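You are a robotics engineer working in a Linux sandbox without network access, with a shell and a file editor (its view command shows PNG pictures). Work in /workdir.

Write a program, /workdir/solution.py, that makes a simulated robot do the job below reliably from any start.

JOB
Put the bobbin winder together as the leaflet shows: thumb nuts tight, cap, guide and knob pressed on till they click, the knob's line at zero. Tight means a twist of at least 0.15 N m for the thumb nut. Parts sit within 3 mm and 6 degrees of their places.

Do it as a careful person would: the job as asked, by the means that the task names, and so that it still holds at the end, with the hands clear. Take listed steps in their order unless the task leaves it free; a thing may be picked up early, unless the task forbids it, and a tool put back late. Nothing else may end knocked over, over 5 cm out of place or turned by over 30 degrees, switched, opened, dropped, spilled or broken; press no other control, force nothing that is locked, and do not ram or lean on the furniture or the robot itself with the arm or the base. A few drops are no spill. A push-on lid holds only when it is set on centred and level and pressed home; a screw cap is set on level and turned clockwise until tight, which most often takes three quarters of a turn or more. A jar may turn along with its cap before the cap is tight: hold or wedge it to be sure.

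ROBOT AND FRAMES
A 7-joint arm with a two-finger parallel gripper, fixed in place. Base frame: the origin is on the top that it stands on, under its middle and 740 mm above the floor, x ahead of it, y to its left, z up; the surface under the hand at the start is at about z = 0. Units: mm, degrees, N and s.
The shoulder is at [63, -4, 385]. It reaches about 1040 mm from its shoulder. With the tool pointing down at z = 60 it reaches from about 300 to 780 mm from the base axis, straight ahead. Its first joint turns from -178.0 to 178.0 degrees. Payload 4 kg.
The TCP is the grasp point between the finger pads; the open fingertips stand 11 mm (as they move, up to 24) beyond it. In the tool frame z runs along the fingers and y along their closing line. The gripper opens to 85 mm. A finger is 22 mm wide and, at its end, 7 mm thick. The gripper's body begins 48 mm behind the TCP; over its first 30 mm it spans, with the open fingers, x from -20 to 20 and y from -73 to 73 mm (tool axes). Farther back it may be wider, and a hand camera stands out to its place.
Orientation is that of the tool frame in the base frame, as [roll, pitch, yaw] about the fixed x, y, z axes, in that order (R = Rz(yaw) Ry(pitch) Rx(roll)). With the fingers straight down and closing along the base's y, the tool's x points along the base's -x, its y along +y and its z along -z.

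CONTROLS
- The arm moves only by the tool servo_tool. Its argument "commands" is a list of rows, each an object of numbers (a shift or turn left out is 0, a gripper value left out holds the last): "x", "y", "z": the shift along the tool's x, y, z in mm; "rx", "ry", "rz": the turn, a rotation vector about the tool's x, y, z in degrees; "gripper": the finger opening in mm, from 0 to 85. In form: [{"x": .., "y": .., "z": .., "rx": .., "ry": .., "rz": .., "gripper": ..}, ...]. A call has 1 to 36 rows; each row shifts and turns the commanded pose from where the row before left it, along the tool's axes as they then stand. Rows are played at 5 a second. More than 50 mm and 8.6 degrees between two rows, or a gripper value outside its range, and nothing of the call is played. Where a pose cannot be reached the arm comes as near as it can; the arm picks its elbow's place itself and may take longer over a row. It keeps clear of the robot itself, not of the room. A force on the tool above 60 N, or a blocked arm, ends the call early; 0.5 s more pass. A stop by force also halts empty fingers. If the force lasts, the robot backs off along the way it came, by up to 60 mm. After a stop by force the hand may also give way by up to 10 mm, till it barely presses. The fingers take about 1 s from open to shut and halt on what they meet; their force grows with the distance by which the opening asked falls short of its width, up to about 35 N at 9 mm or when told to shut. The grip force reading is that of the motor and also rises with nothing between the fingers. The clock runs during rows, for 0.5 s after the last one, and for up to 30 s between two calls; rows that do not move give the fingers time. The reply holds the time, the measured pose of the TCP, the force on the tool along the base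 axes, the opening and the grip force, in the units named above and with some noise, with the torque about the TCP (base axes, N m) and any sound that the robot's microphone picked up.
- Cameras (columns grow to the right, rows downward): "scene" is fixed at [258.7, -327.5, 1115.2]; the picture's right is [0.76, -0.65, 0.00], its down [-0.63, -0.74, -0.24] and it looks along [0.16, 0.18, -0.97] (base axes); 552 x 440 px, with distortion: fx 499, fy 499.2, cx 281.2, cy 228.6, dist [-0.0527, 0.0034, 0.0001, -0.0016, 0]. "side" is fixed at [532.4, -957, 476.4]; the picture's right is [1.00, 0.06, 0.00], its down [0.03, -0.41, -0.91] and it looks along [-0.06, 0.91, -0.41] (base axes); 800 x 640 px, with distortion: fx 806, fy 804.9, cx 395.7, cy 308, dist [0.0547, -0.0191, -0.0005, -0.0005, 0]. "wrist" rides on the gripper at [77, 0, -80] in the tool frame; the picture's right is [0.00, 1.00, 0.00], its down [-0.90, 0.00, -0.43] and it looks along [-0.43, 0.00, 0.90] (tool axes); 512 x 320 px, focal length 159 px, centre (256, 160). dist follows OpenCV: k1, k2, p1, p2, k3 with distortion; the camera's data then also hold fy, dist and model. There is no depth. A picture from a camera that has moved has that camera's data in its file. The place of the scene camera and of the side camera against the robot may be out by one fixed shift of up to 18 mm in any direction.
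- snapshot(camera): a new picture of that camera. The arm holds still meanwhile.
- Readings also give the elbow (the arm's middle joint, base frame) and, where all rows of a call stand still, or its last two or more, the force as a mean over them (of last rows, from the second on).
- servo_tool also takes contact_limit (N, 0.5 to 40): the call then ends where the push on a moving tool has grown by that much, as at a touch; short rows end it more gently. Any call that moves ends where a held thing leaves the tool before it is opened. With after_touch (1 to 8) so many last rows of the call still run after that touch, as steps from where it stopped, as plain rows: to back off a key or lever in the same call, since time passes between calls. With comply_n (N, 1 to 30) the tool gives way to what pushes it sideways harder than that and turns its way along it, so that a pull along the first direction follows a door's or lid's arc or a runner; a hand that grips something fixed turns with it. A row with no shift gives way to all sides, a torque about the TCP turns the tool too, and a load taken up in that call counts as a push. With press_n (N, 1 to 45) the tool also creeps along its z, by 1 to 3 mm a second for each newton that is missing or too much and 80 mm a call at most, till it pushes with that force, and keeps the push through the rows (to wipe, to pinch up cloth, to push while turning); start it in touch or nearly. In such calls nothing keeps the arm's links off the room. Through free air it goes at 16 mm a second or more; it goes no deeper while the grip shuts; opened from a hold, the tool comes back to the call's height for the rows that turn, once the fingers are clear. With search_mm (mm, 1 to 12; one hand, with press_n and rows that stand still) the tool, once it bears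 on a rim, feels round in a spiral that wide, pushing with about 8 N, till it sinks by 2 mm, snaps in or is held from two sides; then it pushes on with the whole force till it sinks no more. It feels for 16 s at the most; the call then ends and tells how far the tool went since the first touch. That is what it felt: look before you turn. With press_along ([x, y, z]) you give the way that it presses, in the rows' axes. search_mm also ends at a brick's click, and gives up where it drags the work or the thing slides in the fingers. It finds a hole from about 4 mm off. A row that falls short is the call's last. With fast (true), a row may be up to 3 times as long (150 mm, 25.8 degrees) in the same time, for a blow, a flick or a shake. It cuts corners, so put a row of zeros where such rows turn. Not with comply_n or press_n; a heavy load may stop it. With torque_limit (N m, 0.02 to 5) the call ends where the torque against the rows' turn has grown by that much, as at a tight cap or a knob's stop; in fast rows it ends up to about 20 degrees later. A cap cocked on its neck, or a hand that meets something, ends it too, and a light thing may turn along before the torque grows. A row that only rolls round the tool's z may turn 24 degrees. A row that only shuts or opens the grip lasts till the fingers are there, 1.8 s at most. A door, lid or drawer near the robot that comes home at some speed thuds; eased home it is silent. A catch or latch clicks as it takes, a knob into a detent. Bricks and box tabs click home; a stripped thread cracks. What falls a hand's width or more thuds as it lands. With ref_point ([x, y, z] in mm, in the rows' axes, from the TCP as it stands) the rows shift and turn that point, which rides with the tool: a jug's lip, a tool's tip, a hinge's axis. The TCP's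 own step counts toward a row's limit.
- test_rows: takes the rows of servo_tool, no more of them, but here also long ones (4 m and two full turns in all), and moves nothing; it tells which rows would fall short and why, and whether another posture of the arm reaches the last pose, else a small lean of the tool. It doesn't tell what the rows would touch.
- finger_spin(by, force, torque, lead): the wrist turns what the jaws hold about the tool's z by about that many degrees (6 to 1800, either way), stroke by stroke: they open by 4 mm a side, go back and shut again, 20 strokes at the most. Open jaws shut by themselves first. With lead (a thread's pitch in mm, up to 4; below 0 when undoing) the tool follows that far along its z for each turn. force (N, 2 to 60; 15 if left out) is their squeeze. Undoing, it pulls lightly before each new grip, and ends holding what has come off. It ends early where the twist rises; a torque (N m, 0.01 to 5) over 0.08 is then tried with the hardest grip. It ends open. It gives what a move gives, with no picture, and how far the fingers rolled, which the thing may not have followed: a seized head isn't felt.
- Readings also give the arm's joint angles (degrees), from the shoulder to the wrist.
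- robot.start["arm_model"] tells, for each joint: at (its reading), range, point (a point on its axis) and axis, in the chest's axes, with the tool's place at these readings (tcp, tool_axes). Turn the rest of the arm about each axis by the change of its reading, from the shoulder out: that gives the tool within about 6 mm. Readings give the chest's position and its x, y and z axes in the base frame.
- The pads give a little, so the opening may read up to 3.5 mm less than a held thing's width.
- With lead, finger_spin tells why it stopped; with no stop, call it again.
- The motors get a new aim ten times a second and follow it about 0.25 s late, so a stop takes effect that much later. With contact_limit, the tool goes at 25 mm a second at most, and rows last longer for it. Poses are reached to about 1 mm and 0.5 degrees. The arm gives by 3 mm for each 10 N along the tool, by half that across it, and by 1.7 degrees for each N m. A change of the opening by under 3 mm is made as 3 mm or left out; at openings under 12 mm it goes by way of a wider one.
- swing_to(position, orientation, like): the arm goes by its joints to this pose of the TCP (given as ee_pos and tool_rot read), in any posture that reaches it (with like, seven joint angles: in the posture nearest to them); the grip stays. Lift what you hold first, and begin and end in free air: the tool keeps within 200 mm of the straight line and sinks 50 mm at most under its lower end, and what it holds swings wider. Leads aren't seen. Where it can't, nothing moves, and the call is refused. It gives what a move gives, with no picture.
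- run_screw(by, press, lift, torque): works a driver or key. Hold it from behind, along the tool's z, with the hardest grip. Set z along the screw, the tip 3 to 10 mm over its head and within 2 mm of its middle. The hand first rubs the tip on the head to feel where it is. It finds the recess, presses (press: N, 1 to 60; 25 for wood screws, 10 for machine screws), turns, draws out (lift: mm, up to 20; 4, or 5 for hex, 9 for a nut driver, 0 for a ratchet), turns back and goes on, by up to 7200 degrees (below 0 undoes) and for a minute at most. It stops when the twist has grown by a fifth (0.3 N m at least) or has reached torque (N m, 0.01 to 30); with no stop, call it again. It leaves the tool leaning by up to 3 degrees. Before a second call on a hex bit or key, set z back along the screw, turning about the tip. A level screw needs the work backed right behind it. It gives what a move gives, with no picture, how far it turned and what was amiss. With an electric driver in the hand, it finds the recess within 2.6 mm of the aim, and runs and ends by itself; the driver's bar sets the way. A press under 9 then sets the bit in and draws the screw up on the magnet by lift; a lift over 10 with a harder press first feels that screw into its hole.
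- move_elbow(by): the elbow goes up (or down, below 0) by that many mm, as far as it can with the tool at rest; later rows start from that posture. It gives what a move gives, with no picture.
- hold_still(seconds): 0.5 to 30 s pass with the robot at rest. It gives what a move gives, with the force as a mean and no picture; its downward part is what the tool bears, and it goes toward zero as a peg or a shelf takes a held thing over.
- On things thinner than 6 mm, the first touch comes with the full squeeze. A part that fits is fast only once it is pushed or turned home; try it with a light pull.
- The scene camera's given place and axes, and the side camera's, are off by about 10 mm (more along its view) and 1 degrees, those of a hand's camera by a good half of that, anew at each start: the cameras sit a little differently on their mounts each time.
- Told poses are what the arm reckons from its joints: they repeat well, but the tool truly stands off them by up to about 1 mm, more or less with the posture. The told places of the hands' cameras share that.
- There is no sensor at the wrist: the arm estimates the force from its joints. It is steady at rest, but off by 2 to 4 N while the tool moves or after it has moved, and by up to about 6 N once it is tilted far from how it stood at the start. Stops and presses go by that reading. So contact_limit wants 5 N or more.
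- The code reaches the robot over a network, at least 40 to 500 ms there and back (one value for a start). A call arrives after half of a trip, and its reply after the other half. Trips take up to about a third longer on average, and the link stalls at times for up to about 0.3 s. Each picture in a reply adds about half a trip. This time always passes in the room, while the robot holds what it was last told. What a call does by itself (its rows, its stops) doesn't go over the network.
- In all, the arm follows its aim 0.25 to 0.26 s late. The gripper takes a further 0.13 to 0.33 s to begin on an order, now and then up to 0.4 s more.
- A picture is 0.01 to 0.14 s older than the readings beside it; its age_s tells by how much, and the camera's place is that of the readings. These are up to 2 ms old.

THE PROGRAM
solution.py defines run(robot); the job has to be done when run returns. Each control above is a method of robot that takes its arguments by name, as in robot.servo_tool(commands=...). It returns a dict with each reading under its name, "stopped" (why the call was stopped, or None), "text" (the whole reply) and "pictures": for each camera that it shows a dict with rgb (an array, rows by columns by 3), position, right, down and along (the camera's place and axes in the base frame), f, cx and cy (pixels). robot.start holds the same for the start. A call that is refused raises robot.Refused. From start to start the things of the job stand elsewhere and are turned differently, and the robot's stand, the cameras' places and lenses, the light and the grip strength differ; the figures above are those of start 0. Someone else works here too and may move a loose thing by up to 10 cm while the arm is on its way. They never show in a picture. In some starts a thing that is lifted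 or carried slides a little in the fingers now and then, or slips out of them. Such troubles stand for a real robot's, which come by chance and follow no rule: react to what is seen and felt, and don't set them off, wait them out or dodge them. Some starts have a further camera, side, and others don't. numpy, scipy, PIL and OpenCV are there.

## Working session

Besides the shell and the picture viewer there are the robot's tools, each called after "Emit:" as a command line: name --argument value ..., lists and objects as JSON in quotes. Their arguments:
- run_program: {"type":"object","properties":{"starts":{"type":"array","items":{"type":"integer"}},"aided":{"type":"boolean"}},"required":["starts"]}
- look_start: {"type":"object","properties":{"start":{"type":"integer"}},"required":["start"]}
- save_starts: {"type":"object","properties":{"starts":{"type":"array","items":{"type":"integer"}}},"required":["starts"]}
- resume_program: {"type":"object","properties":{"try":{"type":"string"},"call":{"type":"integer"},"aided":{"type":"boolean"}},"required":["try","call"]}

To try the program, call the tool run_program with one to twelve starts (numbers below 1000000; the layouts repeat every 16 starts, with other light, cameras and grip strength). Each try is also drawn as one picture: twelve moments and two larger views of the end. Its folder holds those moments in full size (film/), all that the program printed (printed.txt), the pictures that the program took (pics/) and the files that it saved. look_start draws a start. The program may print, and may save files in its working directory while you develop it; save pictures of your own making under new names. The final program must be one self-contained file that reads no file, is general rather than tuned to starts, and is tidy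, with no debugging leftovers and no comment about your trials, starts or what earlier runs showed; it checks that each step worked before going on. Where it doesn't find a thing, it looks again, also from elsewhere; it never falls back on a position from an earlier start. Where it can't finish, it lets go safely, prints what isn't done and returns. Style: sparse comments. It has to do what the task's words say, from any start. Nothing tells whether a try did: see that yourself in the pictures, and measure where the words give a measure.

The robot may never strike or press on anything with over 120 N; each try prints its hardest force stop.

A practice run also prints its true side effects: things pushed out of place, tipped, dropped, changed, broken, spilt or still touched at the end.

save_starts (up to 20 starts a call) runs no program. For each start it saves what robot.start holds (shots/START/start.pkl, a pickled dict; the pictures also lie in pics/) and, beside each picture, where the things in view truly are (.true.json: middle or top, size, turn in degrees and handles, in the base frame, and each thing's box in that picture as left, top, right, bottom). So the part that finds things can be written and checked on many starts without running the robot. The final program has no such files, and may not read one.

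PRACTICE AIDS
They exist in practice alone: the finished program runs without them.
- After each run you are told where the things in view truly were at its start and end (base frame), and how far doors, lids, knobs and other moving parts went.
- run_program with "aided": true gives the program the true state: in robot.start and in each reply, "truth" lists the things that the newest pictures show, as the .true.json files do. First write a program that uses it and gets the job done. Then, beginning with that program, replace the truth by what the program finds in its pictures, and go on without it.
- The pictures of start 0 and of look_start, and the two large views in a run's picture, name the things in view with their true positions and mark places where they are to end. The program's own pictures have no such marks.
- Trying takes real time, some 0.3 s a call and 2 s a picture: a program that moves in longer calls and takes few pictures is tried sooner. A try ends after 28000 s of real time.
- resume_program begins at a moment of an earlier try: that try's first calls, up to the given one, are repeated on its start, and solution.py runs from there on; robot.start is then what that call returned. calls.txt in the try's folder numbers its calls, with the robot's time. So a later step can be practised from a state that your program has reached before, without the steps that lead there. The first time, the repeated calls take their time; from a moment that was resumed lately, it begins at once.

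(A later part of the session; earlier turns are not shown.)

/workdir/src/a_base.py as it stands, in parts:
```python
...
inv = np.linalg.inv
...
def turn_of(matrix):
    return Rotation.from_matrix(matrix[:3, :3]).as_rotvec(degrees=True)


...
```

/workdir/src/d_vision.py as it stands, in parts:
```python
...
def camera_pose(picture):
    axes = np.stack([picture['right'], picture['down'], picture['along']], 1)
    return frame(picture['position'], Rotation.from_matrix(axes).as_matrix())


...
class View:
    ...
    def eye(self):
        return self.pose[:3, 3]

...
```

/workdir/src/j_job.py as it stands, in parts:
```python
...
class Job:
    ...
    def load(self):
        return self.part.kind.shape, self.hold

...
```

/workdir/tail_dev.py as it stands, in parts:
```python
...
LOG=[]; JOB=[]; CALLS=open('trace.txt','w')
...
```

```bash
cd /workdir && awk '$1>1445 && $1<1524' runs/011_start3/trace.txt | cut -c1-190; echo; awk '$1>1215 && $1<1236' runs/011_start3/trace.txt | cut -c1-330; grep -c heard runs/011_start3/trace.txt; grep -o "^[0-9.]* .\{12\}\|heard: [a-z ,]*" runs/011_start3/trace.txt | grep -B1 heard
```

```text
1445.9 hold_still 0 {'seconds': 0.5} [395.7, -14.1, 138.7] F [4.2, -3.7, 1.0] M [0.57, 0.45, -0.53] gap 39.1 0.0 None ['mean force: [4.25, -3.71, 1.05]']
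1447.6 servo_tool 1 {} [395.7, -14.1, 138.7] F [4.2, -3.6, 1.1] M [0.56, 0.45, -0.53] gap 69.2 0.1 None ['mean force: [4.23, -3.67, 1.05]', "joints allow a turn about the tool's z of: [110.0
1451.8 swing_to 0 {} [400.9, -114.9, 175.3] F [4.5, 0.5, 2.3] M [-0.04, 0.69, -0.13] gap 69.2 0.1 None []
1455.8 swing_to 0 {} [368.0, -242.7, 246.8] F [4.5, -0.9, 1.9] M [0.2, 0.76, 0.0] gap 69.2 0.0 None []
1458.0 swing_to 0 {} [367.6, -242.7, 96.6] F [2.8, -0.8, 1.8] M [0.09, 0.28, 0.04] gap 69.2 0.1 None []
1459.1 hold_still 0 {'seconds': 0.5} [368.0, -242.9, 96.9] F [2.7, -0.1, 1.8] M [-0.01, 0.31, 0.05] gap 69.2 0.2 None ['mean force: [2.73, -0.18, 1.75]']
1460.6 servo_tool 3 {} [362.0, -236.8, 47.8] F [3.3, -1.6, 2.2] M [0.25, 0.36, 0.13] gap 69.2 0.1 None ["joints allow a turn about the tool's z of: [230.0, -240.0]"]
1462.5 servo_tool 6 {'contact_limit': 8} [359.5, -235.6, 27.1] F [3.0, -2.8, 3.8] M [0.32, 0.27, 0.26] gap 69.2 0.1 None ["joints allow a turn about the tool's z of: [230.0, -240.0]"]
1463.6 hold_still 0 {'seconds': 0.5} [359.6, -235.7, 27.3] F [3.0, -3.0, 3.8] M [0.35, 0.27, 0.26] gap 69.2 0.1 None ['mean force: [3.01, -2.92, 3.77]']
1465.3 servo_tool 4 {'contact_limit': 8} [359.0, -234.1, 22.0] F [4.4, -1.1, 2.1] M [0.1, 0.51, 0.16] gap 69.2 0.1 None ["joints allow a turn about the tool's z of: [230.0, -240.0]"]
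1466.4 hold_still 0 {'seconds': 0.5} [359.0, -234.2, 22.1] F [4.4, -1.1, 2.1] M [0.1, 0.51, 0.16] gap 69.2 0.1 None ['mean force: [4.28, -1.08, 2.03]']
1467.3 servo_tool 1 {} [358.7, -234.1, 23.2] F [4.7, -0.7, 2.1] M [0.01, 0.62, 0.06] gap 69.2 0.1 None ["joints allow a turn about the tool's z of: [230.0, -240.0]"]
1468.4 hold_still 0 {'seconds': 0.5} [358.8, -234.1, 23.2] F [4.7, -0.7, 2.1] M [0.0, 0.63, 0.07] gap 69.2 0.0 None ['mean force: [4.62, -0.73, 2.07]']
1469.3 servo_tool 1 {} [358.8, -234.2, 23.2] F [4.6, -0.7, 2.0] M [0.01, 0.62, 0.06] gap 69.2 0.0 None ["joints allow a turn about the tool's z of: [230.0, -240.0]"]
1470.4 hold_still 0 {'seconds': 0.5} [358.8, -234.2, 23.2] F [4.7, -0.7, 2.0] M [0.01, 0.63, 0.07] gap 69.2 0.2 None ['mean force: [4.67, -0.69, 2.04]']
1471.3 servo_tool 1 {} [358.6, -235.3, 22.9] F [4.3, -1.0, 2.2] M [0.07, 0.61, 0.05] gap 69.2 0.1 None ["joints allow a turn about the tool's z of: [230.0, -240.0]"]
1473.5 servo_tool 1 {} [359.2, -235.6, 24.9] F [4.2, -0.2, 7.3] M [-0.12, 0.34, -0.14] gap 33.1 31.5 None ['mean force: [4.06, -1.13, 4.76]', "joints allow a turn about the tool's z of: [230
1474.7 hold_still 0 {'seconds': 0.5} [359.3, -235.6, 24.9] F [4.3, -0.3, 7.4] M [-0.05, 0.41, -0.14] gap 33.1 31.0 None ['mean force: [4.27, -0.2, 7.5]']
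1475.7 servo_tool 2 {'contact_limit': 15} [358.1, -235.0, 28.2] F [1.8, -1.9, 1.0] M [0.11, 0.14, -0.08] gap 33.1 30.8 None ["joints allow a turn about the tool's z of: [230.0, -240.0]"]
1477.1 servo_tool 4 {} [367.2, -244.7, 102.3] F [5.1, -0.4, -0.4] M [0.03, 0.62, -0.05] gap 33.1 31.0 None ["joints allow a turn about the tool's z of: [230.0, -240.0]"]
1478.3 hold_still 0 {'seconds': 0.5} [367.1, -244.5, 101.8] F [4.9, -0.1, 0.0] M [-0.01, 0.6, -0.04] gap 33.1 30.7 None ['mean force: [4.95, -0.15, -0.03]']
1480.0 swing_to 0 {} [368.0, -243.7, 172.7] F [2.8, -0.7, 1.1] M [-0.02, 0.32, 0.0] gap 33.1 31.7 None []
1482.7 swing_to 0 {} [415.0, 8.2, 165.3] F [4.7, -2.5, 2.4] M [0.28, 0.48, -0.1] gap 33.1 30.9 None []
1483.8 hold_still 0 {'seconds': 0.5} [415.0, 8.2, 165.3] F [4.6, -2.5, 2.5] M [0.28, 0.48, -0.1] gap 33.1 31.4 None ['mean force: [4.65, -2.46, 2.47]']
1485.5 servo_tool 4 {'contact_limit': 8} [412.2, 9.2, 144.9] F [4.1, -1.4, 2.6] M [0.2, 0.5, 0.11] gap 33.1 31.1 None ["joints allow a turn about the tool's z of: [250.0, -230.0]"]
1486.7 hold_still 0 {'seconds': 0.5} [412.4, 8.9, 145.2] F [4.2, -1.3, 2.8] M [0.19, 0.47, 0.12] gap 33.1 31.2 None ['mean force: [4.19, -1.33, 2.95]']
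1487.8 servo_tool 1 {'contact_limit': 8} [412.8, 9.8, 143.9] F [3.7, -0.3, 3.8] M [0.01, 0.34, 0.04] gap 33.1 30.9 None ["joints allow a turn about the tool's z of: [250.0, -230.0]"]
1488.9 hold_still 0 {'seconds': 0.5} [412.9, 9.8, 143.8] F [3.6, -0.3, 3.9] M [0.02, 0.33, 0.04] gap 33.1 30.8 None ['mean force: [3.63, -0.27, 3.86]']
1489.8 servo_tool 1 {} [412.7, 9.8, 143.8] F [4.7, -2.1, 2.8] M [0.27, 0.57, -0.07] gap 33.1 31.3 None ["joints allow a turn about the tool's z of: [250.0, -230.0]"]
1490.9 hold_still 0 {'seconds': 0.5} [412.8, 9.8, 143.8] F [4.6, -2.0, 3.0] M [0.26, 0.56, -0.07] gap 33.1 31.3 None ['mean force: [4.63, -2.1, 2.91]']
1491.8 servo_tool 1 {} [412.8, 10.0, 144.8] F [5.6, 0.6, 0.7] M [-0.05, 0.72, -0.08] gap 33.1 31.1 None ["joints allow a turn about the tool's z of: [250.0, -230.0]"]
1492.9 hold_still 0 {'seconds': 0.5} [412.7, 10.0, 144.8] F [5.7, 0.6, 0.8] M [-0.05, 0.74, -0.08] gap 33.1 31.5 None ['mean force: [5.76, 0.63, 0.74]']
1493.7 servo_tool 1 {} [412.6, 9.8, 143.7] F [4.9, -0.2, 2.3] M [0.01, 0.62, -0.1] gap 33.1 31.0 None ["joints allow a turn about the tool's z of: [250.0, -230.0]"]
1495.6 servo_tool 9 {'contact_limit': 6} [413.3, 10.0, 139.6] F [2.9, -0.8, 5.5] M [0.18, 0.14, 0.01] gap 33.1 30.5 stopped in row 6: the force on the tool changed by as much as was asked; t
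1512.8 servo_tool 3 {'press_n': 8, 'search_mm': 4, 'press_along': [0.2079116908177593, -0.008535839760452874, 0.9781103558703812]} [410.3, 10.1, 139.8] F [14.7, -5.1, 10.6] M [0.07, 0.23, -0
1514.0 servo_tool 14 {'contact_limit': 8} [410.2, 10.0, 140.0] F [3.5, -0.5, 3.5] M [0.11, 0.46, -0.05] gap 33.1 31.1 stopped in row 2: the force on the tool changed by as much as was asked;
1515.5 servo_tool 36 {'contact_limit': 6} [410.4, 10.0, 139.9] F [3.7, -0.6, 2.6] M [0.16, 0.47, -0.06] gap 33.1 31.4 stopped in row 4: the force on the tool changed by as much as was asked;
1516.6 hold_still 0 {'seconds': 0.5} [410.4, 10.0, 139.9] F [3.6, -0.5, 2.4] M [0.17, 0.47, -0.06] gap 33.1 31.0 None ['mean force: [3.67, -0.52, 2.4]']
1518.0 servo_tool 1 {} [410.4, 10.0, 139.9] F [3.5, -0.7, 2.0] M [0.18, 0.47, -0.07] gap 65.1 0.0 None ['mean force: [3.56, -0.6, 2.02]', "joints allow a turn about the tool's z of: [250.0, 
1519.5 servo_tool 4 {} [412.3, 10.6, 151.4] F [2.3, -0.6, 1.6] M [0.08, 0.32, -0.07] gap 65.1 0.0 None ["joints allow a turn about the tool's z of: [250.0, -230.0]"]
1520.7 servo_tool 3 {} [423.7, 15.4, 213.6] F [3.0, -1.3, -0.5] M [0.14, 0.4, -0.19] gap 65.1 0.0 None ["joints allow a turn about the tool's z of: [260.0, -240.0]"]
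1521.9 hold_still 0 {'seconds': 0.5} [423.7, 15.0, 213.2] F [3.2, -0.9, -0.1] M [0.09, 0.37, -0.18] gap 65.1 0.0 None ['mean force: [3.06, -0.91, -0.12]']
1523.3 hold_still 0 {'seconds': 0.5} [423.8, 15.0, 213.2] F [3.1, -0.9, 0.0] M [0.09, 0.35, -0.18] gap 65.1 0.1 None ['mean force: [3.07, -0.91, -0.1]']

1215.4 servo_tool 1 {} [421.5, 360.2, 28.6] F [2.6, -1.4, 3.7] M [0.29, 0.35, 0.05] gap 39.6 0.1 None ["joints allow a turn about the tool's z of: [360.0, -90.0]"]
1216.6 hold_still 0 {'seconds': 0.5} [421.3, 359.9, 28.5] F [2.6, -1.5, 3.8] M [0.3, 0.33, 0.05] gap 39.6 0.0 None ['mean force: [2.61, -1.48, 3.78]']
1217.4 servo_tool 1 {} [421.2, 359.6, 27.5] F [2.5, 1.2, 2.2] M [-0.15, 0.36, 0.07] gap 39.6 0.2 None ["joints allow a turn about the tool's z of: [360.0, -90.0]"]
1218.9 servo_tool 1 {} [421.2, 359.8, 27.8] F [2.4, 1.2, 2.4] M [-0.16, 0.35, 0.07] gap 24.8 33.6 None ['mean force: [2.51, 1.26, 2.33]', "joints allow a turn about the tool's z of: [360.0, -90.0]"]
1220.0 hold_still 0 {'seconds': 0.5} [421.2, 359.8, 27.8] F [2.6, 1.2, 2.5] M [-0.16, 0.37, 0.07] gap 24.8 33.6 None ['mean force: [2.51, 1.24, 2.44]']
1221.1 servo_tool 2 {'contact_limit': 15} [421.1, 359.8, 32.6] F [2.0, 0.7, 0.2] M [-0.13, 0.2, -0.08] gap 24.8 33.5 None ["joints allow a turn about the tool's z of: [360.0, -90.0]"]
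1222.4 servo_tool 4 {} [421.0, 359.2, 106.0] F [2.8, -1.0, 0.1] M [0.14, 0.54, -0.05] gap 0.0 27.5 stopped in row 4: the held thing left the tool; the commanded pose is now the measured one ["joints allow a turn about the tool's z of: [360.0, -90.0]", 'stopped in row 4: the held thing left the tool; the commanded pose is now the
1223.6 hold_still 0 {'seconds': 0.5} [421.2, 359.2, 105.7] F [2.8, -0.8, 0.4] M [0.11, 0.51, -0.04] gap 0.0 27.7 None ['mean force: [2.89, -0.71, 0.44]']
1225.6 swing_to 0 {} [389.8, 328.0, 256.0] F [1.5, 0.3, 1.2] M [-0.06, 0.22, -0.06] gap 0.0 27.8 None []
1229.2 swing_to 0 {} [544.9, -128.6, 137.3] F [3.0, 0.2, 1.6] M [0.02, 0.53, 0.06] gap 0.0 27.4 None []
1230.3 hold_still 0 {'seconds': 0.5} [545.1, -128.1, 137.8] F [3.0, 0.2, 1.6] M [0.03, 0.53, 0.05] gap 0.0 27.2 None ['mean force: [2.97, 0.31, 1.67]']
1232.0 servo_tool 4 {'contact_limit': 8} [545.0, -128.1, 118.1] F [2.9, -0.7, 3.6] M [-0.02, 0.31, 0.23] gap 0.0 27.1 None ["joints allow a turn about the tool's z of: [300.0, -150.0]"]
1233.2 hold_still 0 {'seconds': 0.5} [544.8, -128.4, 118.1] F [2.9, -0.6, 3.6] M [-0.03, 0.31, 0.24] gap 0.0 27.2 None ['mean force: [2.86, -0.7, 3.58]']
1234.2 servo_tool 1 {'contact_limit': 8} [545.0, -128.4, 115.7] F [0.9, 0.7, 3.7] M [-0.14, 0.07, 0.23] gap 0.0 27.6 None ["joints allow a turn about the tool's z of: [300.0, -150.0]"]
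1235.4 hold_still 0 {'seconds': 0.5} [545.1, -128.2, 116.0] F [0.9, 0.7, 3.7] M [-0.14, 0.06, 0.24] gap 0.0 27.5 None ['mean force: [0.94, 0.7, 3.7]']
3
1091.8 servo_tool 1
heard: snap
--
1342.5 servo_tool 1
heard: snap
--
1437.9 servo_tool 1
heard: snap
```

```bash
cd /workdir && cat mont.py && cat > show.py <<'EOF'
"""python show.py RUN t0 t1 [scale] [cols] [crop]: montage of wrist pictures of a run between two times"""
import sys,pickle,glob,numpy as np,cv2
run=glob.glob(f'/workdir/runs/{sys.argv[1]}*')[0]; LOG,state=pickle.load(open(run+'/views.pkl','rb'))
t0,t1=float(sys.argv[2]),float(sys.argv[3]); sc=float(sys.argv[4]) if len(sys.argv)>4 else 1; cols=int(sys.argv[5]) if len(sys.argv)>5 else 3
crop=int(sys.argv[6]) if len(sys.argv)>6 else 0
ims=[]
for e in LOG:
    if t0<=e['time']<=t1:
        im=np.asarray(e['picture']['rgb'])[...,2::-1].copy()
        if crop: im=im[max(0,195-crop):195+crop,256-crop:256+crop]
        im=cv2.resize(im,None,fx=sc,fy=sc,interpolation=cv2.INTER_CUBIC)
        cv2.putText(im,f"{e['time']:.0f} g{e['gap']:.0f}",(3,14),0,.5,(0,255,255),1); ims.append(im)
while len(ims)%cols: ims.append(ims[0]*0)
cv2.imwrite('/workdir/v/show.png',np.vstack([np.hstack(ims[i:i+cols]) for i in range(0,len(ims),cols)])); print(len(ims))
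EOF
python show.py 011_start3 1445 1524 2 3 100
```

```text
import cv2,sys,numpy as np
def mont(files,out,cols=2,scale=1.0):
    ims=[cv2.imread(f) if isinstance(f,str) else f for f in files]
    ims=[cv2.resize(i,None,fx=scale,fy=scale,interpolation=cv2.INTER_CUBIC if scale>1 else cv2.INTER_AREA) for i in ims]
    h=max(i.shape[0] for i in ims);w=max(i.shape[1] for i in ims)
    rows=(len(ims)+cols-1)//cols
    M=np.zeros((rows*h,cols*w,3),np.uint8)
    for k,i in enumerate(ims):
        M[k//cols*h:k//cols*h+i.shape[0],k%cols*w:k%cols*w+i.shape[1]]=i
    cv2.imwrite(out,M)
if __name__=='__main__':
    mont(sys.argv[4:],sys.argv[1],int(sys.argv[2]),float(sys.argv[3]))
6
```

View /workdir/v/show.png

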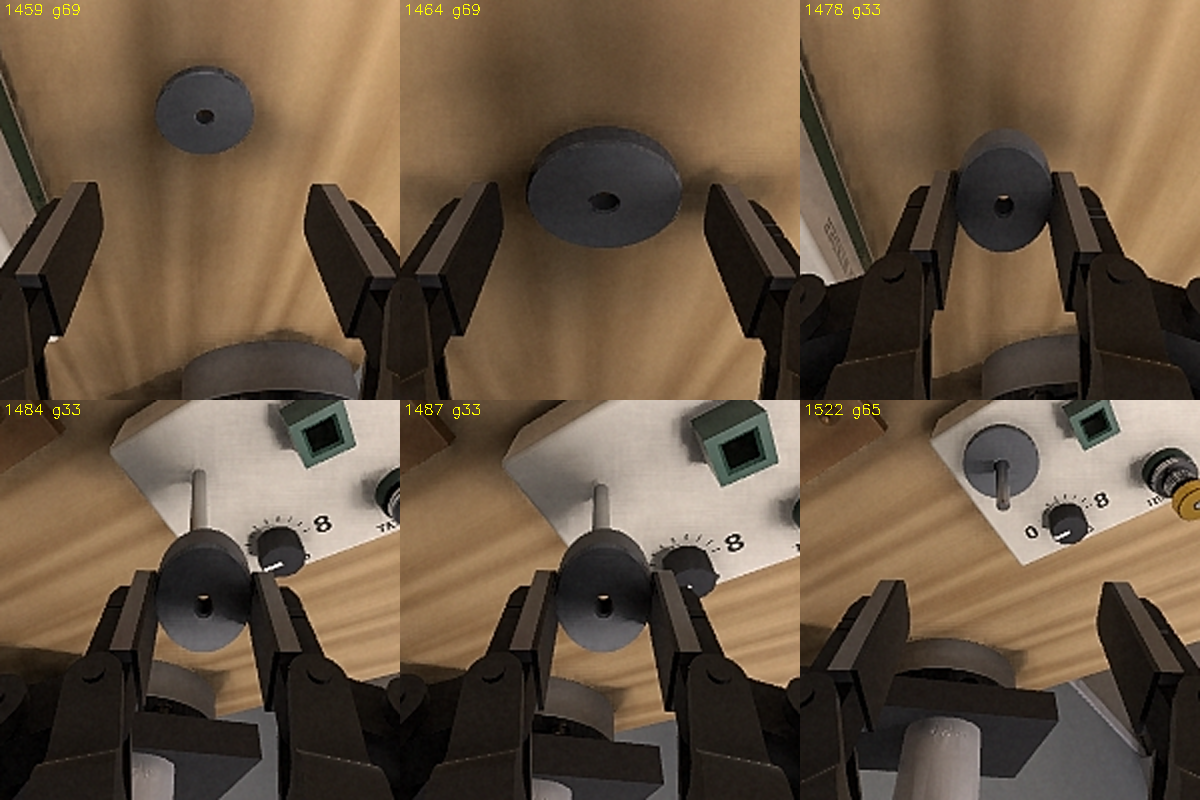

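```bash
cd /workdir && awk '($1>240 && $1<260)||($1>350 && $1<368)||($1>376 && $1<392)||($1>430 && $1<447)' runs/011_start3/trace.txt | grep -v hold_still | cut -c1-140; python show.py 011_start3 240 450 3 4 50
```

```text
241.2 servo_tool 6 {'contact_limit': 8} [413.7, 134.2, 52.1] F [2.5, -1.1, -0.9] M [0.24, 0.6, 0.02] gap 40.5 0.1 None ["joints allow a turn
244.1 servo_tool 4 {'contact_limit': 8} [412.9, 133.5, 46.5] F [1.0, -1.2, 0.8] M [0.26, 0.28, 0.07] gap 40.5 0.0 None ["joints allow a turn
246.1 servo_tool 1 {} [413.3, 134.5, 48.0] F [2.6, -0.2, 1.1] M [0.0, 0.42, -0.04] gap 40.5 0.1 None ["joints allow a turn about the tool's 
248.0 servo_tool 1 {} [413.5, 134.4, 47.8] F [1.1, -1.0, 0.7] M [0.11, 0.28, -0.02] gap 40.5 0.1 None ["joints allow a turn about the tool's
250.0 servo_tool 1 {} [413.0, 133.3, 47.5] F [1.8, -1.1, -0.3] M [0.14, 0.39, 0.01] gap 40.5 0.2 None ["joints allow a turn about the tool's
251.5 servo_tool 1 {} [413.0, 133.3, 47.6] F [1.8, -0.9, -0.2] M [0.12, 0.38, 0.01] gap 23.9 33.8 None ['mean force: [1.79, -1.02, -0.26]', 
253.9 servo_tool 3 {'contact_limit': 15} [412.9, 133.6, 57.8] F [3.2, 0.2, 1.7] M [-0.01, 0.53, -0.19] gap 23.9 33.2 None ["joints allow a t
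255.1 servo_tool 3 {} [424.3, 140.1, 132.7] F [3.6, -1.0, 0.9] M [0.23, 0.58, -0.25] gap 23.9 33.7 None ["joints allow a turn about the tool
257.9 swing_to 0 {} [424.2, 139.7, 202.7] F [3.3, -0.6, -0.4] M [0.15, 0.68, -0.26] gap 23.9 34.0 None []
351.8 servo_tool 6 {'contact_limit': 8} [291.9, 263.0, 52.1] F [3.4, -0.1, 0.1] M [-0.04, 0.53, 0.15] gap 45.3 0.2 None ["joints allow a tur
354.6 servo_tool 4 {'contact_limit': 8} [290.1, 264.7, 47.2] F [3.3, -2.2, 0.7] M [0.3, 0.4, -0.01] gap 45.3 0.1 None ["joints allow a turn 
356.6 servo_tool 1 {} [288.6, 263.6, 48.0] F [2.3, -3.1, 2.3] M [0.35, 0.25, -0.1] gap 45.3 0.1 None ["joints allow a turn about the tool's 
358.6 servo_tool 1 {} [290.0, 264.8, 47.7] F [2.0, -1.4, 0.3] M [0.08, 0.38, -0.04] gap 45.3 0.0 None ["joints allow a turn about the tool's
360.6 servo_tool 1 {} [289.8, 263.5, 49.0] F [2.6, 0.0, -1.1] M [-0.09, 0.58, 0.0] gap 45.3 0.0 None ["joints allow a turn about the tool's 
362.5 servo_tool 1 {} [292.2, 262.8, 52.7] F [6.3, -1.6, 8.8] M [-0.18, 0.82, 0.04] gap 0.0 24.0 None ['mean force: [4.72, -1.18, 5.58]', "j
365.9 servo_tool 1 {} [292.2, 262.7, 53.0] F [4.6, 0.4, 0.9] M [-0.17, 0.83, 0.08] gap 44.9 0.2 None ['mean force: [4.48, 0.5, 0.69]', "join
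367.1 servo_tool 3 {} [312.2, 256.4, 114.6] F [3.1, -1.6, -1.0] M [0.09, 0.54, -0.21] gap 44.9 0.1 None ["joints allow a turn about the tool
377.5 servo_tool 4 {'contact_limit': 8} [287.8, 263.5, 47.3] F [3.9, 0.0, 1.2] M [-0.11, 0.5, 0.16] gap 44.9 0.0 None ["joints allow a turn 
379.5 servo_tool 1 {} [287.9, 263.5, 47.2] F [2.9, 0.3, 1.9] M [-0.2, 0.34, 0.14] gap 44.9 0.0 None ["joints allow a turn about the tool's z
381.5 servo_tool 1 {} [288.0, 264.8, 47.2] F [3.2, 0.2, 2.0] M [-0.21, 0.31, 0.14] gap 44.9 0.1 None ["joints allow a turn about the tool's 
383.5 servo_tool 1 {} [287.8, 263.5, 47.2] F [2.3, 0.0, 0.6] M [-0.09, 0.35, -0.04] gap 44.9 0.0 None ["joints allow a turn about the tool's
384.9 servo_tool 1 {} [288.0, 263.5, 47.1] F [2.6, -1.3, 1.3] M [0.01, 0.29, -0.18] gap 29.9 34.0 None ['mean force: [2.55, -1.04, 0.97]', "
387.3 servo_tool 3 {'contact_limit': 15} [288.1, 263.9, 56.8] F [1.9, -1.7, 1.0] M [0.13, 0.32, -0.14] gap 29.9 33.4 None ["joints allow a t
388.8 servo_tool 4 {} [313.2, 254.8, 127.9] F [2.6, -0.4, -0.1] M [-0.01, 0.38, -0.27] gap 29.9 33.7 None ["joints allow a turn about the to
430.3 servo_tool 6 {'contact_limit': 8} [331.9, 223.7, 52.4] F [1.6, -0.7, 1.6] M [0.12, 0.34, 0.08] gap 40.7 0.1 None ["joints allow a turn
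433.1 servo_tool 4 {'contact_limit': 8} [330.6, 223.3, 48.0] F [1.0, -0.5, 1.4] M [0.13, 0.23, 0.03] gap 40.7 0.0 None ["joints allow a turn
435.1 servo_tool 1 {} [330.5, 223.0, 47.7] F [3.3, 0.2, 0.6] M [0.03, 0.6, -0.09] gap 40.7 0.1 None ["joints allow a turn about the tool's z
437.1 servo_tool 1 {} [330.7, 223.4, 48.7] F [4.5, -0.7, 0.1] M [0.18, 0.69, -0.16] gap 40.7 0.0 None ["joints allow a turn about the tool's
439.1 servo_tool 1 {} [330.8, 223.3, 48.6] F [3.2, -0.1, 2.2] M [0.07, 0.41, -0.1] gap 40.7 0.0 None ["joints allow a turn about the tool's 
440.6 servo_tool 1 {} [333.6, 225.1, 53.7] F [4.7, -0.5, 13.5] M [0.1, 0.53, -0.23] gap 14.5 33.8 None ['mean force: [4.6, -1.04, 5.1]', "jo
444.8 servo_tool 1 {} [332.4, 227.0, 58.4] F [2.3, -0.4, 1.3] M [0.04, 0.37, -0.11] gap 40.0 0.0 None ['mean force: [1.61, 0.22, 1.59]', "jo
446.1 servo_tool 3 {} [338.7, 228.3, 111.3] F [1.2, -0.5, -0.1] M [0.08, 0.17, -0.25] gap 40.0 0.1 None ["joints allow a turn about the tool
24
```

View /workdir/v/show.png

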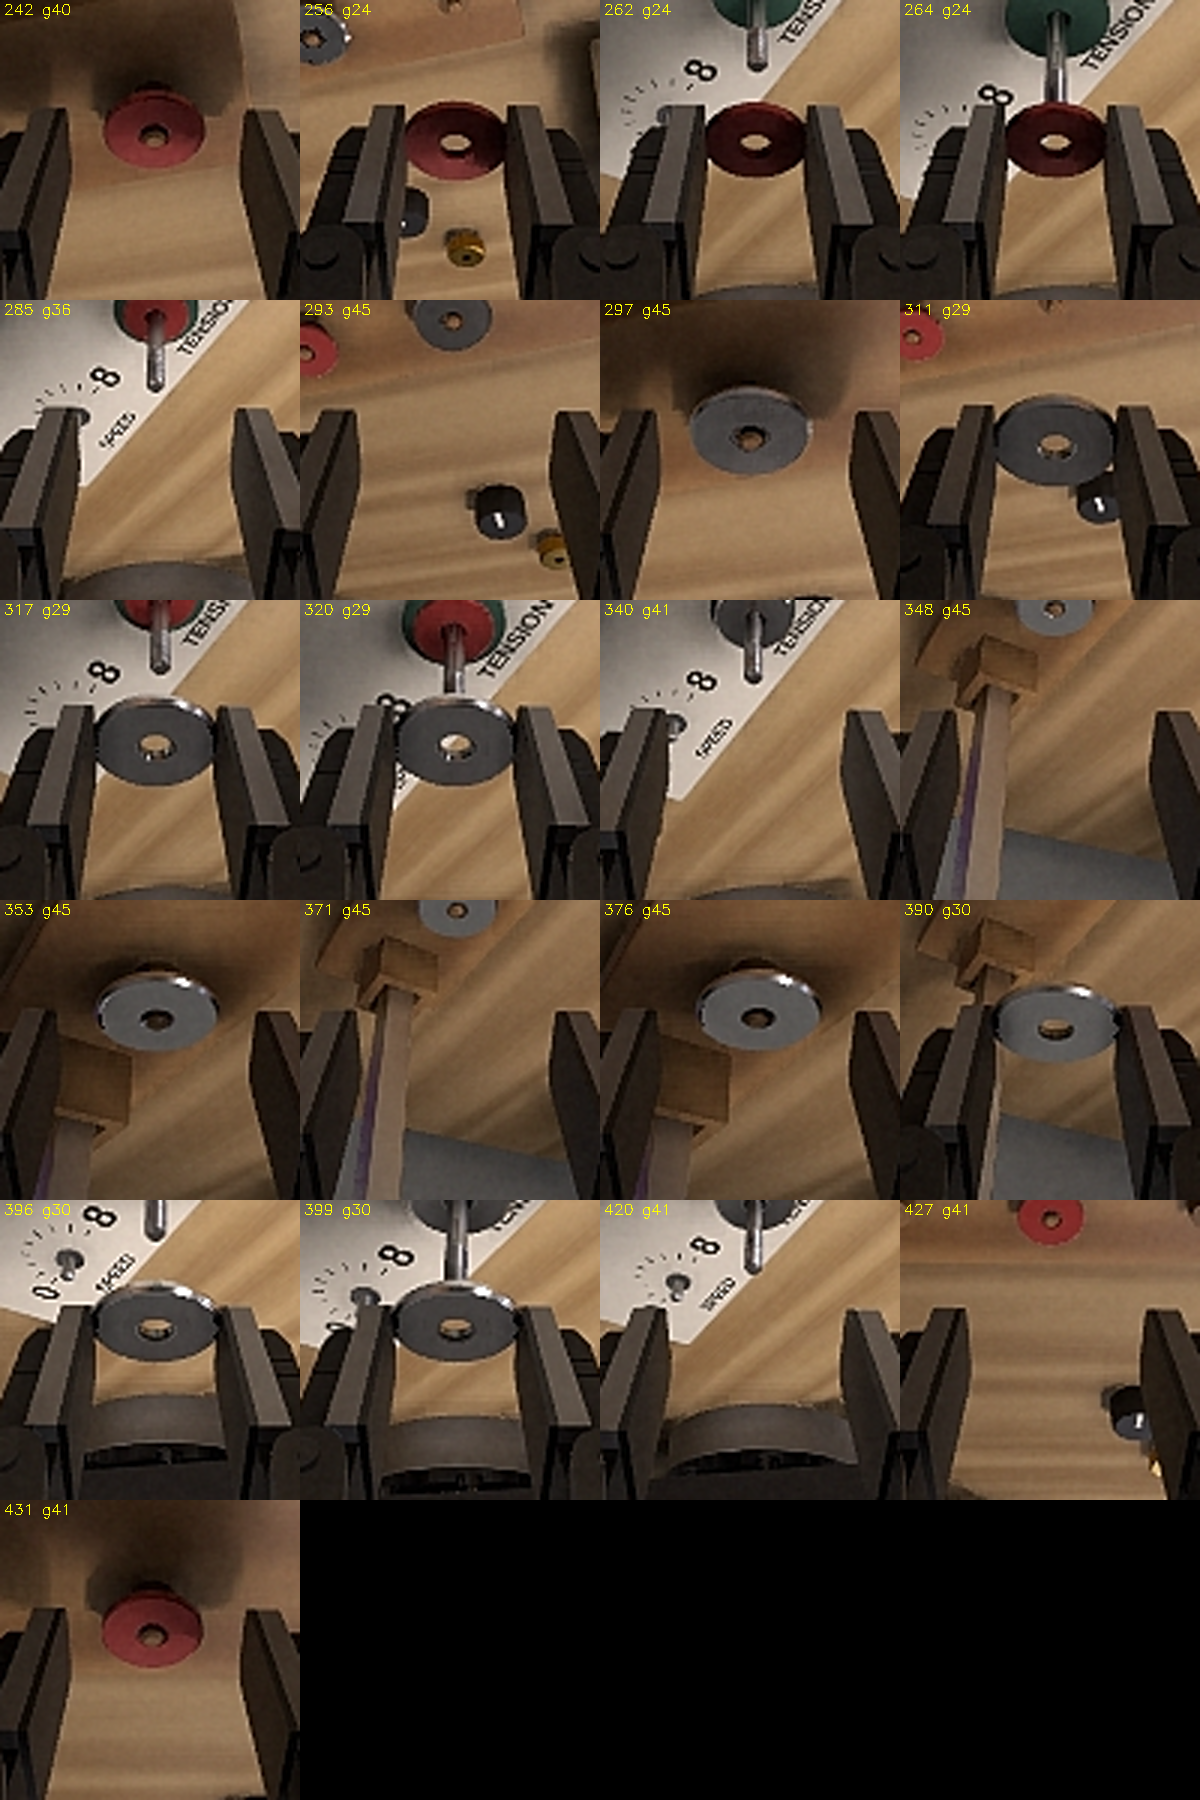

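```bash
cd /workdir && cat > t20.py <<'EOF'
from dev import *
LOG,state=pickle.load(open('runs/011_start3/views.pkl','rb'))
print(LOG[5]['picture'].keys())
rel=[]
for e in LOG:
    r=inv(e['tool'])@camera_pose(e['picture']); rel.append(np.r_[r[:3,3],turn_of(r)])
rel=np.array(rel); print(rel.mean(0),rel.std(0),abs(rel-rel.mean(0)).max(0))
rows=[]
for step in (7,8,10,13,15):
    es=[e for e in LOG if e['step']==step and e['hold'] is not None][:3]
    ims=[cv2.resize(np.asarray(e['picture']['rgb'])[150:240,206:306,2::-1],None,fx=3,fy=3,interpolation=cv2.INTER_CUBIC) for e in es]
    g=[cv2.equalizeHist(cv2.cvtColor(i,cv2.COLOR_BGR2GRAY)) for i in ims]
    rows.append(np.hstack(ims+[np.dstack([g[0],g[1],g[1]])]))
    print(step,[round(e['gap'],1) for e in es])
cv2.imwrite('v/show.png',np.vstack(rows))
EOF
OMP_NUM_THREADS=1 timeout 100 python t20.py; awk '$1>1591 && $1<1665' runs/011_start3/trace.txt | grep -o "gap [0-9.]* [0-9.]*" | uniq | head -12 | tr '\n' ' '
```

```text
dict_keys(['position', 'right', 'down', 'along', 'f', 'cx', 'cy', 'age_s', 'rgb'])
[ 77.12  -0.11 -79.77 -19.96 -20.    88.45] [0.57 0.51 0.21 0.08 0.06 0.04] [1.27 1.22 0.63 0.19 0.15 0.09]
7 [27.1, 27.1, 27.1]
8 [24.8, 24.8, 24.8]
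10 [16.1, 16.1, 16.1]
13 [28.8, 28.8, 28.8]
15 [23.9, 23.9, 23.9]
gap 34.7 0.1 gap 68.1 0.0 gap 68.1 0.1 gap 68.1 0.0 gap 68.1 0.1 gap 42.3 33.0 gap 42.3 33.6 gap 42.3 33.0 gap 42.3 32.8 gap 42.3 33.3 gap 42.3 32.6 gap 42.3 33.2 
```

View /workdir/v/show.png

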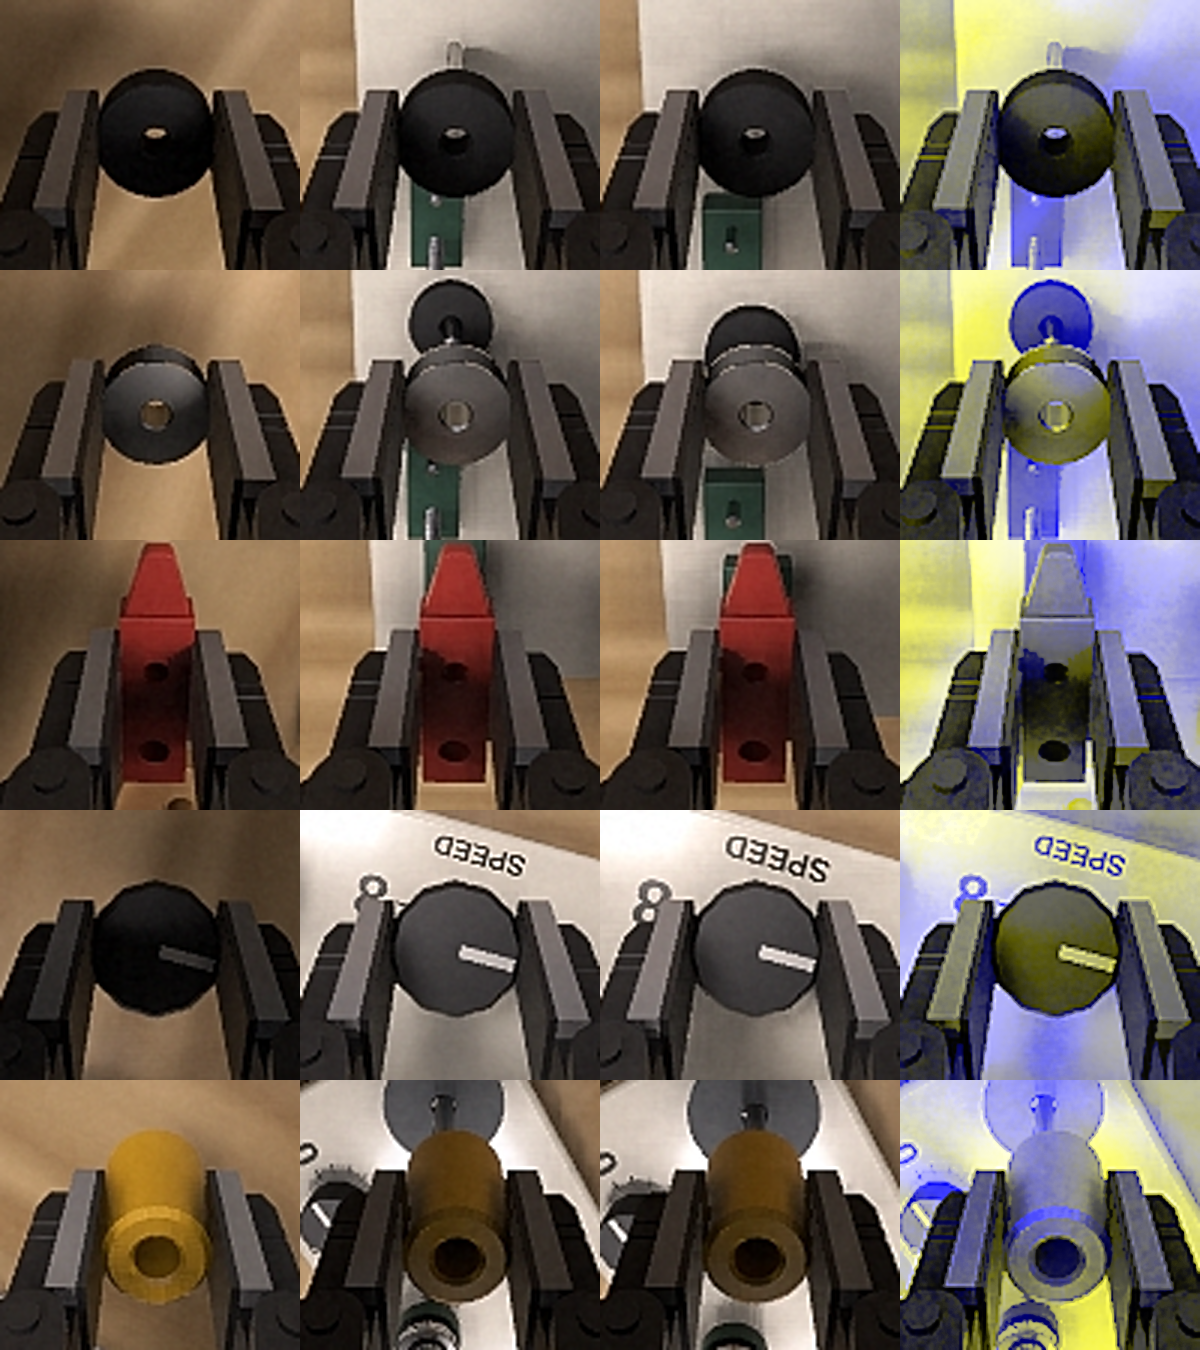

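```bash
cd /workdir && cat > t21.py <<'EOF'
from dev import *
LOG,state=pickle.load(open('runs/011_start3/views.pkl','rb'))
R=[];D=[]
for e in LOG:
    c=camera_pose(e['picture']); R.append(e['tool'][:3,:3]); D.append(c[:3,3]-e['tool'][:3,3])
R=np.array(R);D=np.array(D)
A=np.concatenate([R,np.tile(np.eye(3),(len(R),1,1))],2).reshape(-1,6); x=np.linalg.lstsq(A,D.ravel(),rcond=None)[0]; res=(D.ravel()-A@x).reshape(-1,3)
print(x,res.std(0))
for e,r in list(zip(LOG,res))[30:62]: print(e['time'],e['tool'][:3,3],r,e['picture']['age_s'], turn_of(inv(e['tool'])@camera_pose(e['picture'])))
EOF
OMP_NUM_THREADS=1 timeout 100 python t21.py; cat runs/011_start3/pics/005_wrist.json | head -40 | tr -d ' \n'
```

```text
[ 76.93  -0.02 -79.96   0.75   0.1   -0.27] [0.16 0.15 0.15]
237.7 [424.7 139.5 122.1] [-0.09 -0.03 -0.02] 0.033 [-19.86 -19.97  88.47]
242.4 [413.7 134.3  52.3] [ 0.21 -0.08 -0.17] 0.037 [-19.87 -19.97  88.48]
256.3 [424.1 139.8 132. ] [ 0.21  0.12 -0.07] 0.036 [-19.86 -19.99  88.48]
261.6 [ 434.3 -112.3  152.9] [0.18 0.12 0.18] 0.045 [-19.9  -20.04  88.47]
264.4 [ 435.9 -113.4  132.7] [ 0.04  0.1  -0.13] 0.025 [-19.92 -20.    88.42]
284.7 [ 453.4 -118.6  161.7] [ 0.11 -0.15  0.07] 0.018 [-19.94 -20.04  88.39]
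292.9 [383.9 183.5 121.2] [-0.16 -0.01  0.19] 0.033 [-19.9  -19.98  88.48]
297.4 [373.6 177.5  51.6] [-0.06  0.09 -0.11] 0.02 [-19.88 -19.96  88.49]
311.2 [382.3 183.8 130.9] [ 0.14 -0.31 -0.11] 0.019 [-19.9  -19.96  88.49]
317.0 [ 435.5 -111.7  153. ] [-0.16 -0.1   0.23] 0.042 [-19.84 -19.98  88.4 ]
319.8 [ 434.  -113.1  132.8] [ 0.05 -0.07 -0.08] 0.045 [-19.84 -20.03  88.47]
340.0 [ 447. -116.  164.] [ 0.04 -0.48 -0.13] 0.041 [-19.85 -20.02  88.46]
348.5 [314.6 256.1 118.4] [-0.04 -0.11 -0.13] 0.047 [-19.94 -20.02  88.46]
353.0 [292.1 263.   52.3] [-0.03 -0.03  0.12] 0.024 [-19.9  -20.04  88.37]
371.3 [314.  256.6 118. ] [-0.07 -0.11 -0.02] 0.017 [-19.9  -20.06  88.43]
375.8 [290.2 263.1  52. ] [-0.15 -0.15  0.05] 0.027 [-19.81 -20.03  88.45]
389.9 [312.8 255.  127.4] [-0.01 -0.04 -0.33] 0.036 [-19.87 -20.04  88.36]
395.7 [ 433.7 -113.   153.3] [-0.29 -0.06 -0.26] 0.039 [-19.88 -20.    88.45]
398.6 [ 433.8 -113.2  132.4] [-0.06 -0.41  0.03] 0.026 [-19.84 -20.03  88.43]
420.1 [ 459.  -121.3  164.1] [-0.   -0.26 -0.19] 0.022 [-19.87 -20.07  88.45]
426.9 [340.3 231.3 121.8] [ 0.19 -0.17 -0.26] 0.031 [-19.95 -19.99  88.47]
431.4 [331.9 223.7  52.6] [-0.1   0.07  0.  ] 0.031 [-19.92 -19.96  88.43]
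450.2 [340.2 232.2 121.8] [-0.03 -0.31 -0.11] 0.041 [-19.91 -19.94  88.51]
454.7 [328.5 228.3  51.6] [ 0.22 -0.29  0.06] 0.041 [-19.89 -19.94  88.5 ]
472.4 [338.3 235.9 121.5] [ 0.03 -0.16  0.09] 0.032 [-19.86 -19.97  88.51]
477.0 [327.6 229.2  51.9] [ 0.07  0.03 -0.07] 0.026 [-19.89 -20.02  88.47]
496.1 [336.5 238.5 121.7] [-0.43  0.26  0.03] 0.016 [-19.93 -19.93  88.48]
500.6 [325.3 231.7  51.2] [ 0.1   0.02 -0.06] 0.04 [-19.92 -19.92  88.44]
517.0 [333.2 239.9 121.7] [ 0.21  0.29 -0.08] 0.041 [-19.94 -19.97  88.5 ]
521.5 [323.3 234.5  51.3] [-0.04  0.13 -0.22] 0.018 [-19.93 -20.    88.48]
547.4 [454.1 297.5 101.8] [0.15 0.18 0.17] 0.044 [-19.97 -20.    88.45]
552.0 [457.4 286.9  33. ] [-0.12  0.02 -0.14] 0.028 [-19.99 -20.11  88.42]
{"position":[578.4,-338.5,447.4],"right":[-0.9413,0.3374,-0.0011],"down":[0.3366,0.9395,0.0633],"along":[0.0223,0.0592,-0.998],"f":159.1,"cx":256.0,"cy":160.0,"age_s":0.023}
```

```bash
cd /workdir && cat > solution.py <<'EOF'
import numpy as np
from scipy.spatial.transform import Rotation
def run(robot):
    out=open('steps.txt','w')
    r=robot.servo_tool(commands=[{'z':40}]*2)
    R=Rotation.from_euler('xyz',r['tool_rot'],degrees=True).as_matrix()
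    p0=np.array(robot.hold_still(seconds=1)['ee_pos']); cmd=np.zeros(3)
    def go(rows,tag):
        nonlocal cmd
        r=robot.servo_tool(commands=[dict(x=float(d[0]),y=float(d[1]),z=float(d[2])) for d in rows]); cmd=cmd+np.sum(rows,0)
        a=(np.array(r['ee_pos'])-p0)@R-cmd
        r=robot.hold_still(seconds=0.5); b=(np.array(r['ee_pos'])-p0)@R-cmd
        print(tag,cmd.round(1),'err',a.round(1),b.round(1),np.round(r['contact_force'],1),file=out)
    for ax in range(3):
        for s in [1]*6+[-1]*6: go([np.eye(3)[ax]*0.3*s],'step')
    for k in range(4): go([np.zeros(3)],'zero')
    rng=np.random.default_rng(0)
    for k in range(10):
        d=np.r_[rng.normal(size=2)*0.8,0]
        go([d+[0,0,-2]]+[[0,0,1]]*2,'up2')
    for k in range(10):
        d=np.r_[rng.normal(size=2)*0.8,0]
        go([d+[-2,-2,-3]]+[[1,1,1.5]]*2,'diag')
    for k in range(10):
        d=np.r_[rng.normal(size=2)*0.8,0]
        go([d+[0,0,1]]+[[0,0,1]]*2,'down')
EOF
```

```text
(no output)
```

Emit:
run_program --starts '[3]'

```text
start 3: the program ran to its end; ended at 154 s after 142 calls; force stops 0; side effects: none; picture: runs/012_start3/film.png
truly, at the start (base frame, mm): winder housing middle [450.0, -81.0, 58.0], turned -46.0 degrees; tension base middle [273.0, -126.0, 5.0], turned 160.0 degrees; felt washer middle [327.0, 220.0, 26.0], turned -47.0 degrees; tension disc middle [287.0, 264.0, 26.0], turned -47.0 degrees; tension disc middle [368.0, 176.0, 26.0], turned -47.0 degrees; felt washer middle [409.0, 132.0, 26.0], turned -47.0 degrees; tension spring middle [457.0, 283.0, 8.0], turned -120.0 degrees; stop lever middle [528.0, 88.0, 5.0], turned -27.0 degrees; drive collar middle [737.0, -209.0, 5.0], turned 125.0 degrees; empty bobbin middle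 [673.0, -345.0, 6.0], turned -50.0 degrees; felt pad middle [356.0, -233.0, 5.0], turned -74.0 degrees; cone holder middle [527.0, 7.0, 21.0], turned -136.0 degrees; quilting thread cone middle [225.0, 405.0, 50.0], turned 169.0 degrees; square mast middle [253.0, 301.0, 89.0], turned -47.0 degrees; eyelet bar middle [851.0, -150.0, 14.0], turned 180.0 degrees; thumb nut middle [234.0, 29.0, 7.0], turned -82.0 degrees
truly, at the end (base frame, mm): winder housing middle [450.0, -81.0, 58.0], turned -46.0 degrees; tension base middle [273.0, -126.0, 5.0], turned 160.0 degrees; felt washer middle [327.0, 220.0, 26.0], turned -47.0 degrees; tension disc middle [287.0, 264.0, 26.0], turned -47.0 degrees; tension disc middle [368.0, 176.0, 26.0], turned -47.0 degrees; felt washer middle [409.0, 132.0, 26.0], turned -47.0 degrees; tension spring middle [457.0, 283.0, 8.0], turned -120.0 degrees; stop lever middle [528.0, 88.0, 5.0], turned -27.0 degrees; drive collar middle [737.0, -209.0, 5.0], turned 125.0 degrees; empty bobbin middle [673.0, -345.0, 6.0], turned -50.0 degrees; felt pad middle [356.0, -233.0, 5.0], turned -74.0 degrees; cone holder middle [527.0, 7.0, 21.0], turned -136.0 degrees; quilting thread cone middle [225.0, 405.0, 50.0], turned 169.0 degrees; square mast middle [253.0, 301.0, 89.0], turned -47.0 degrees; eyelet bar middle [851.0, -150.0, 14.0], turned 180.0 degrees; thumb nut middle [234.0, 29.0, 7.0], turned -82.0 degrees
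```

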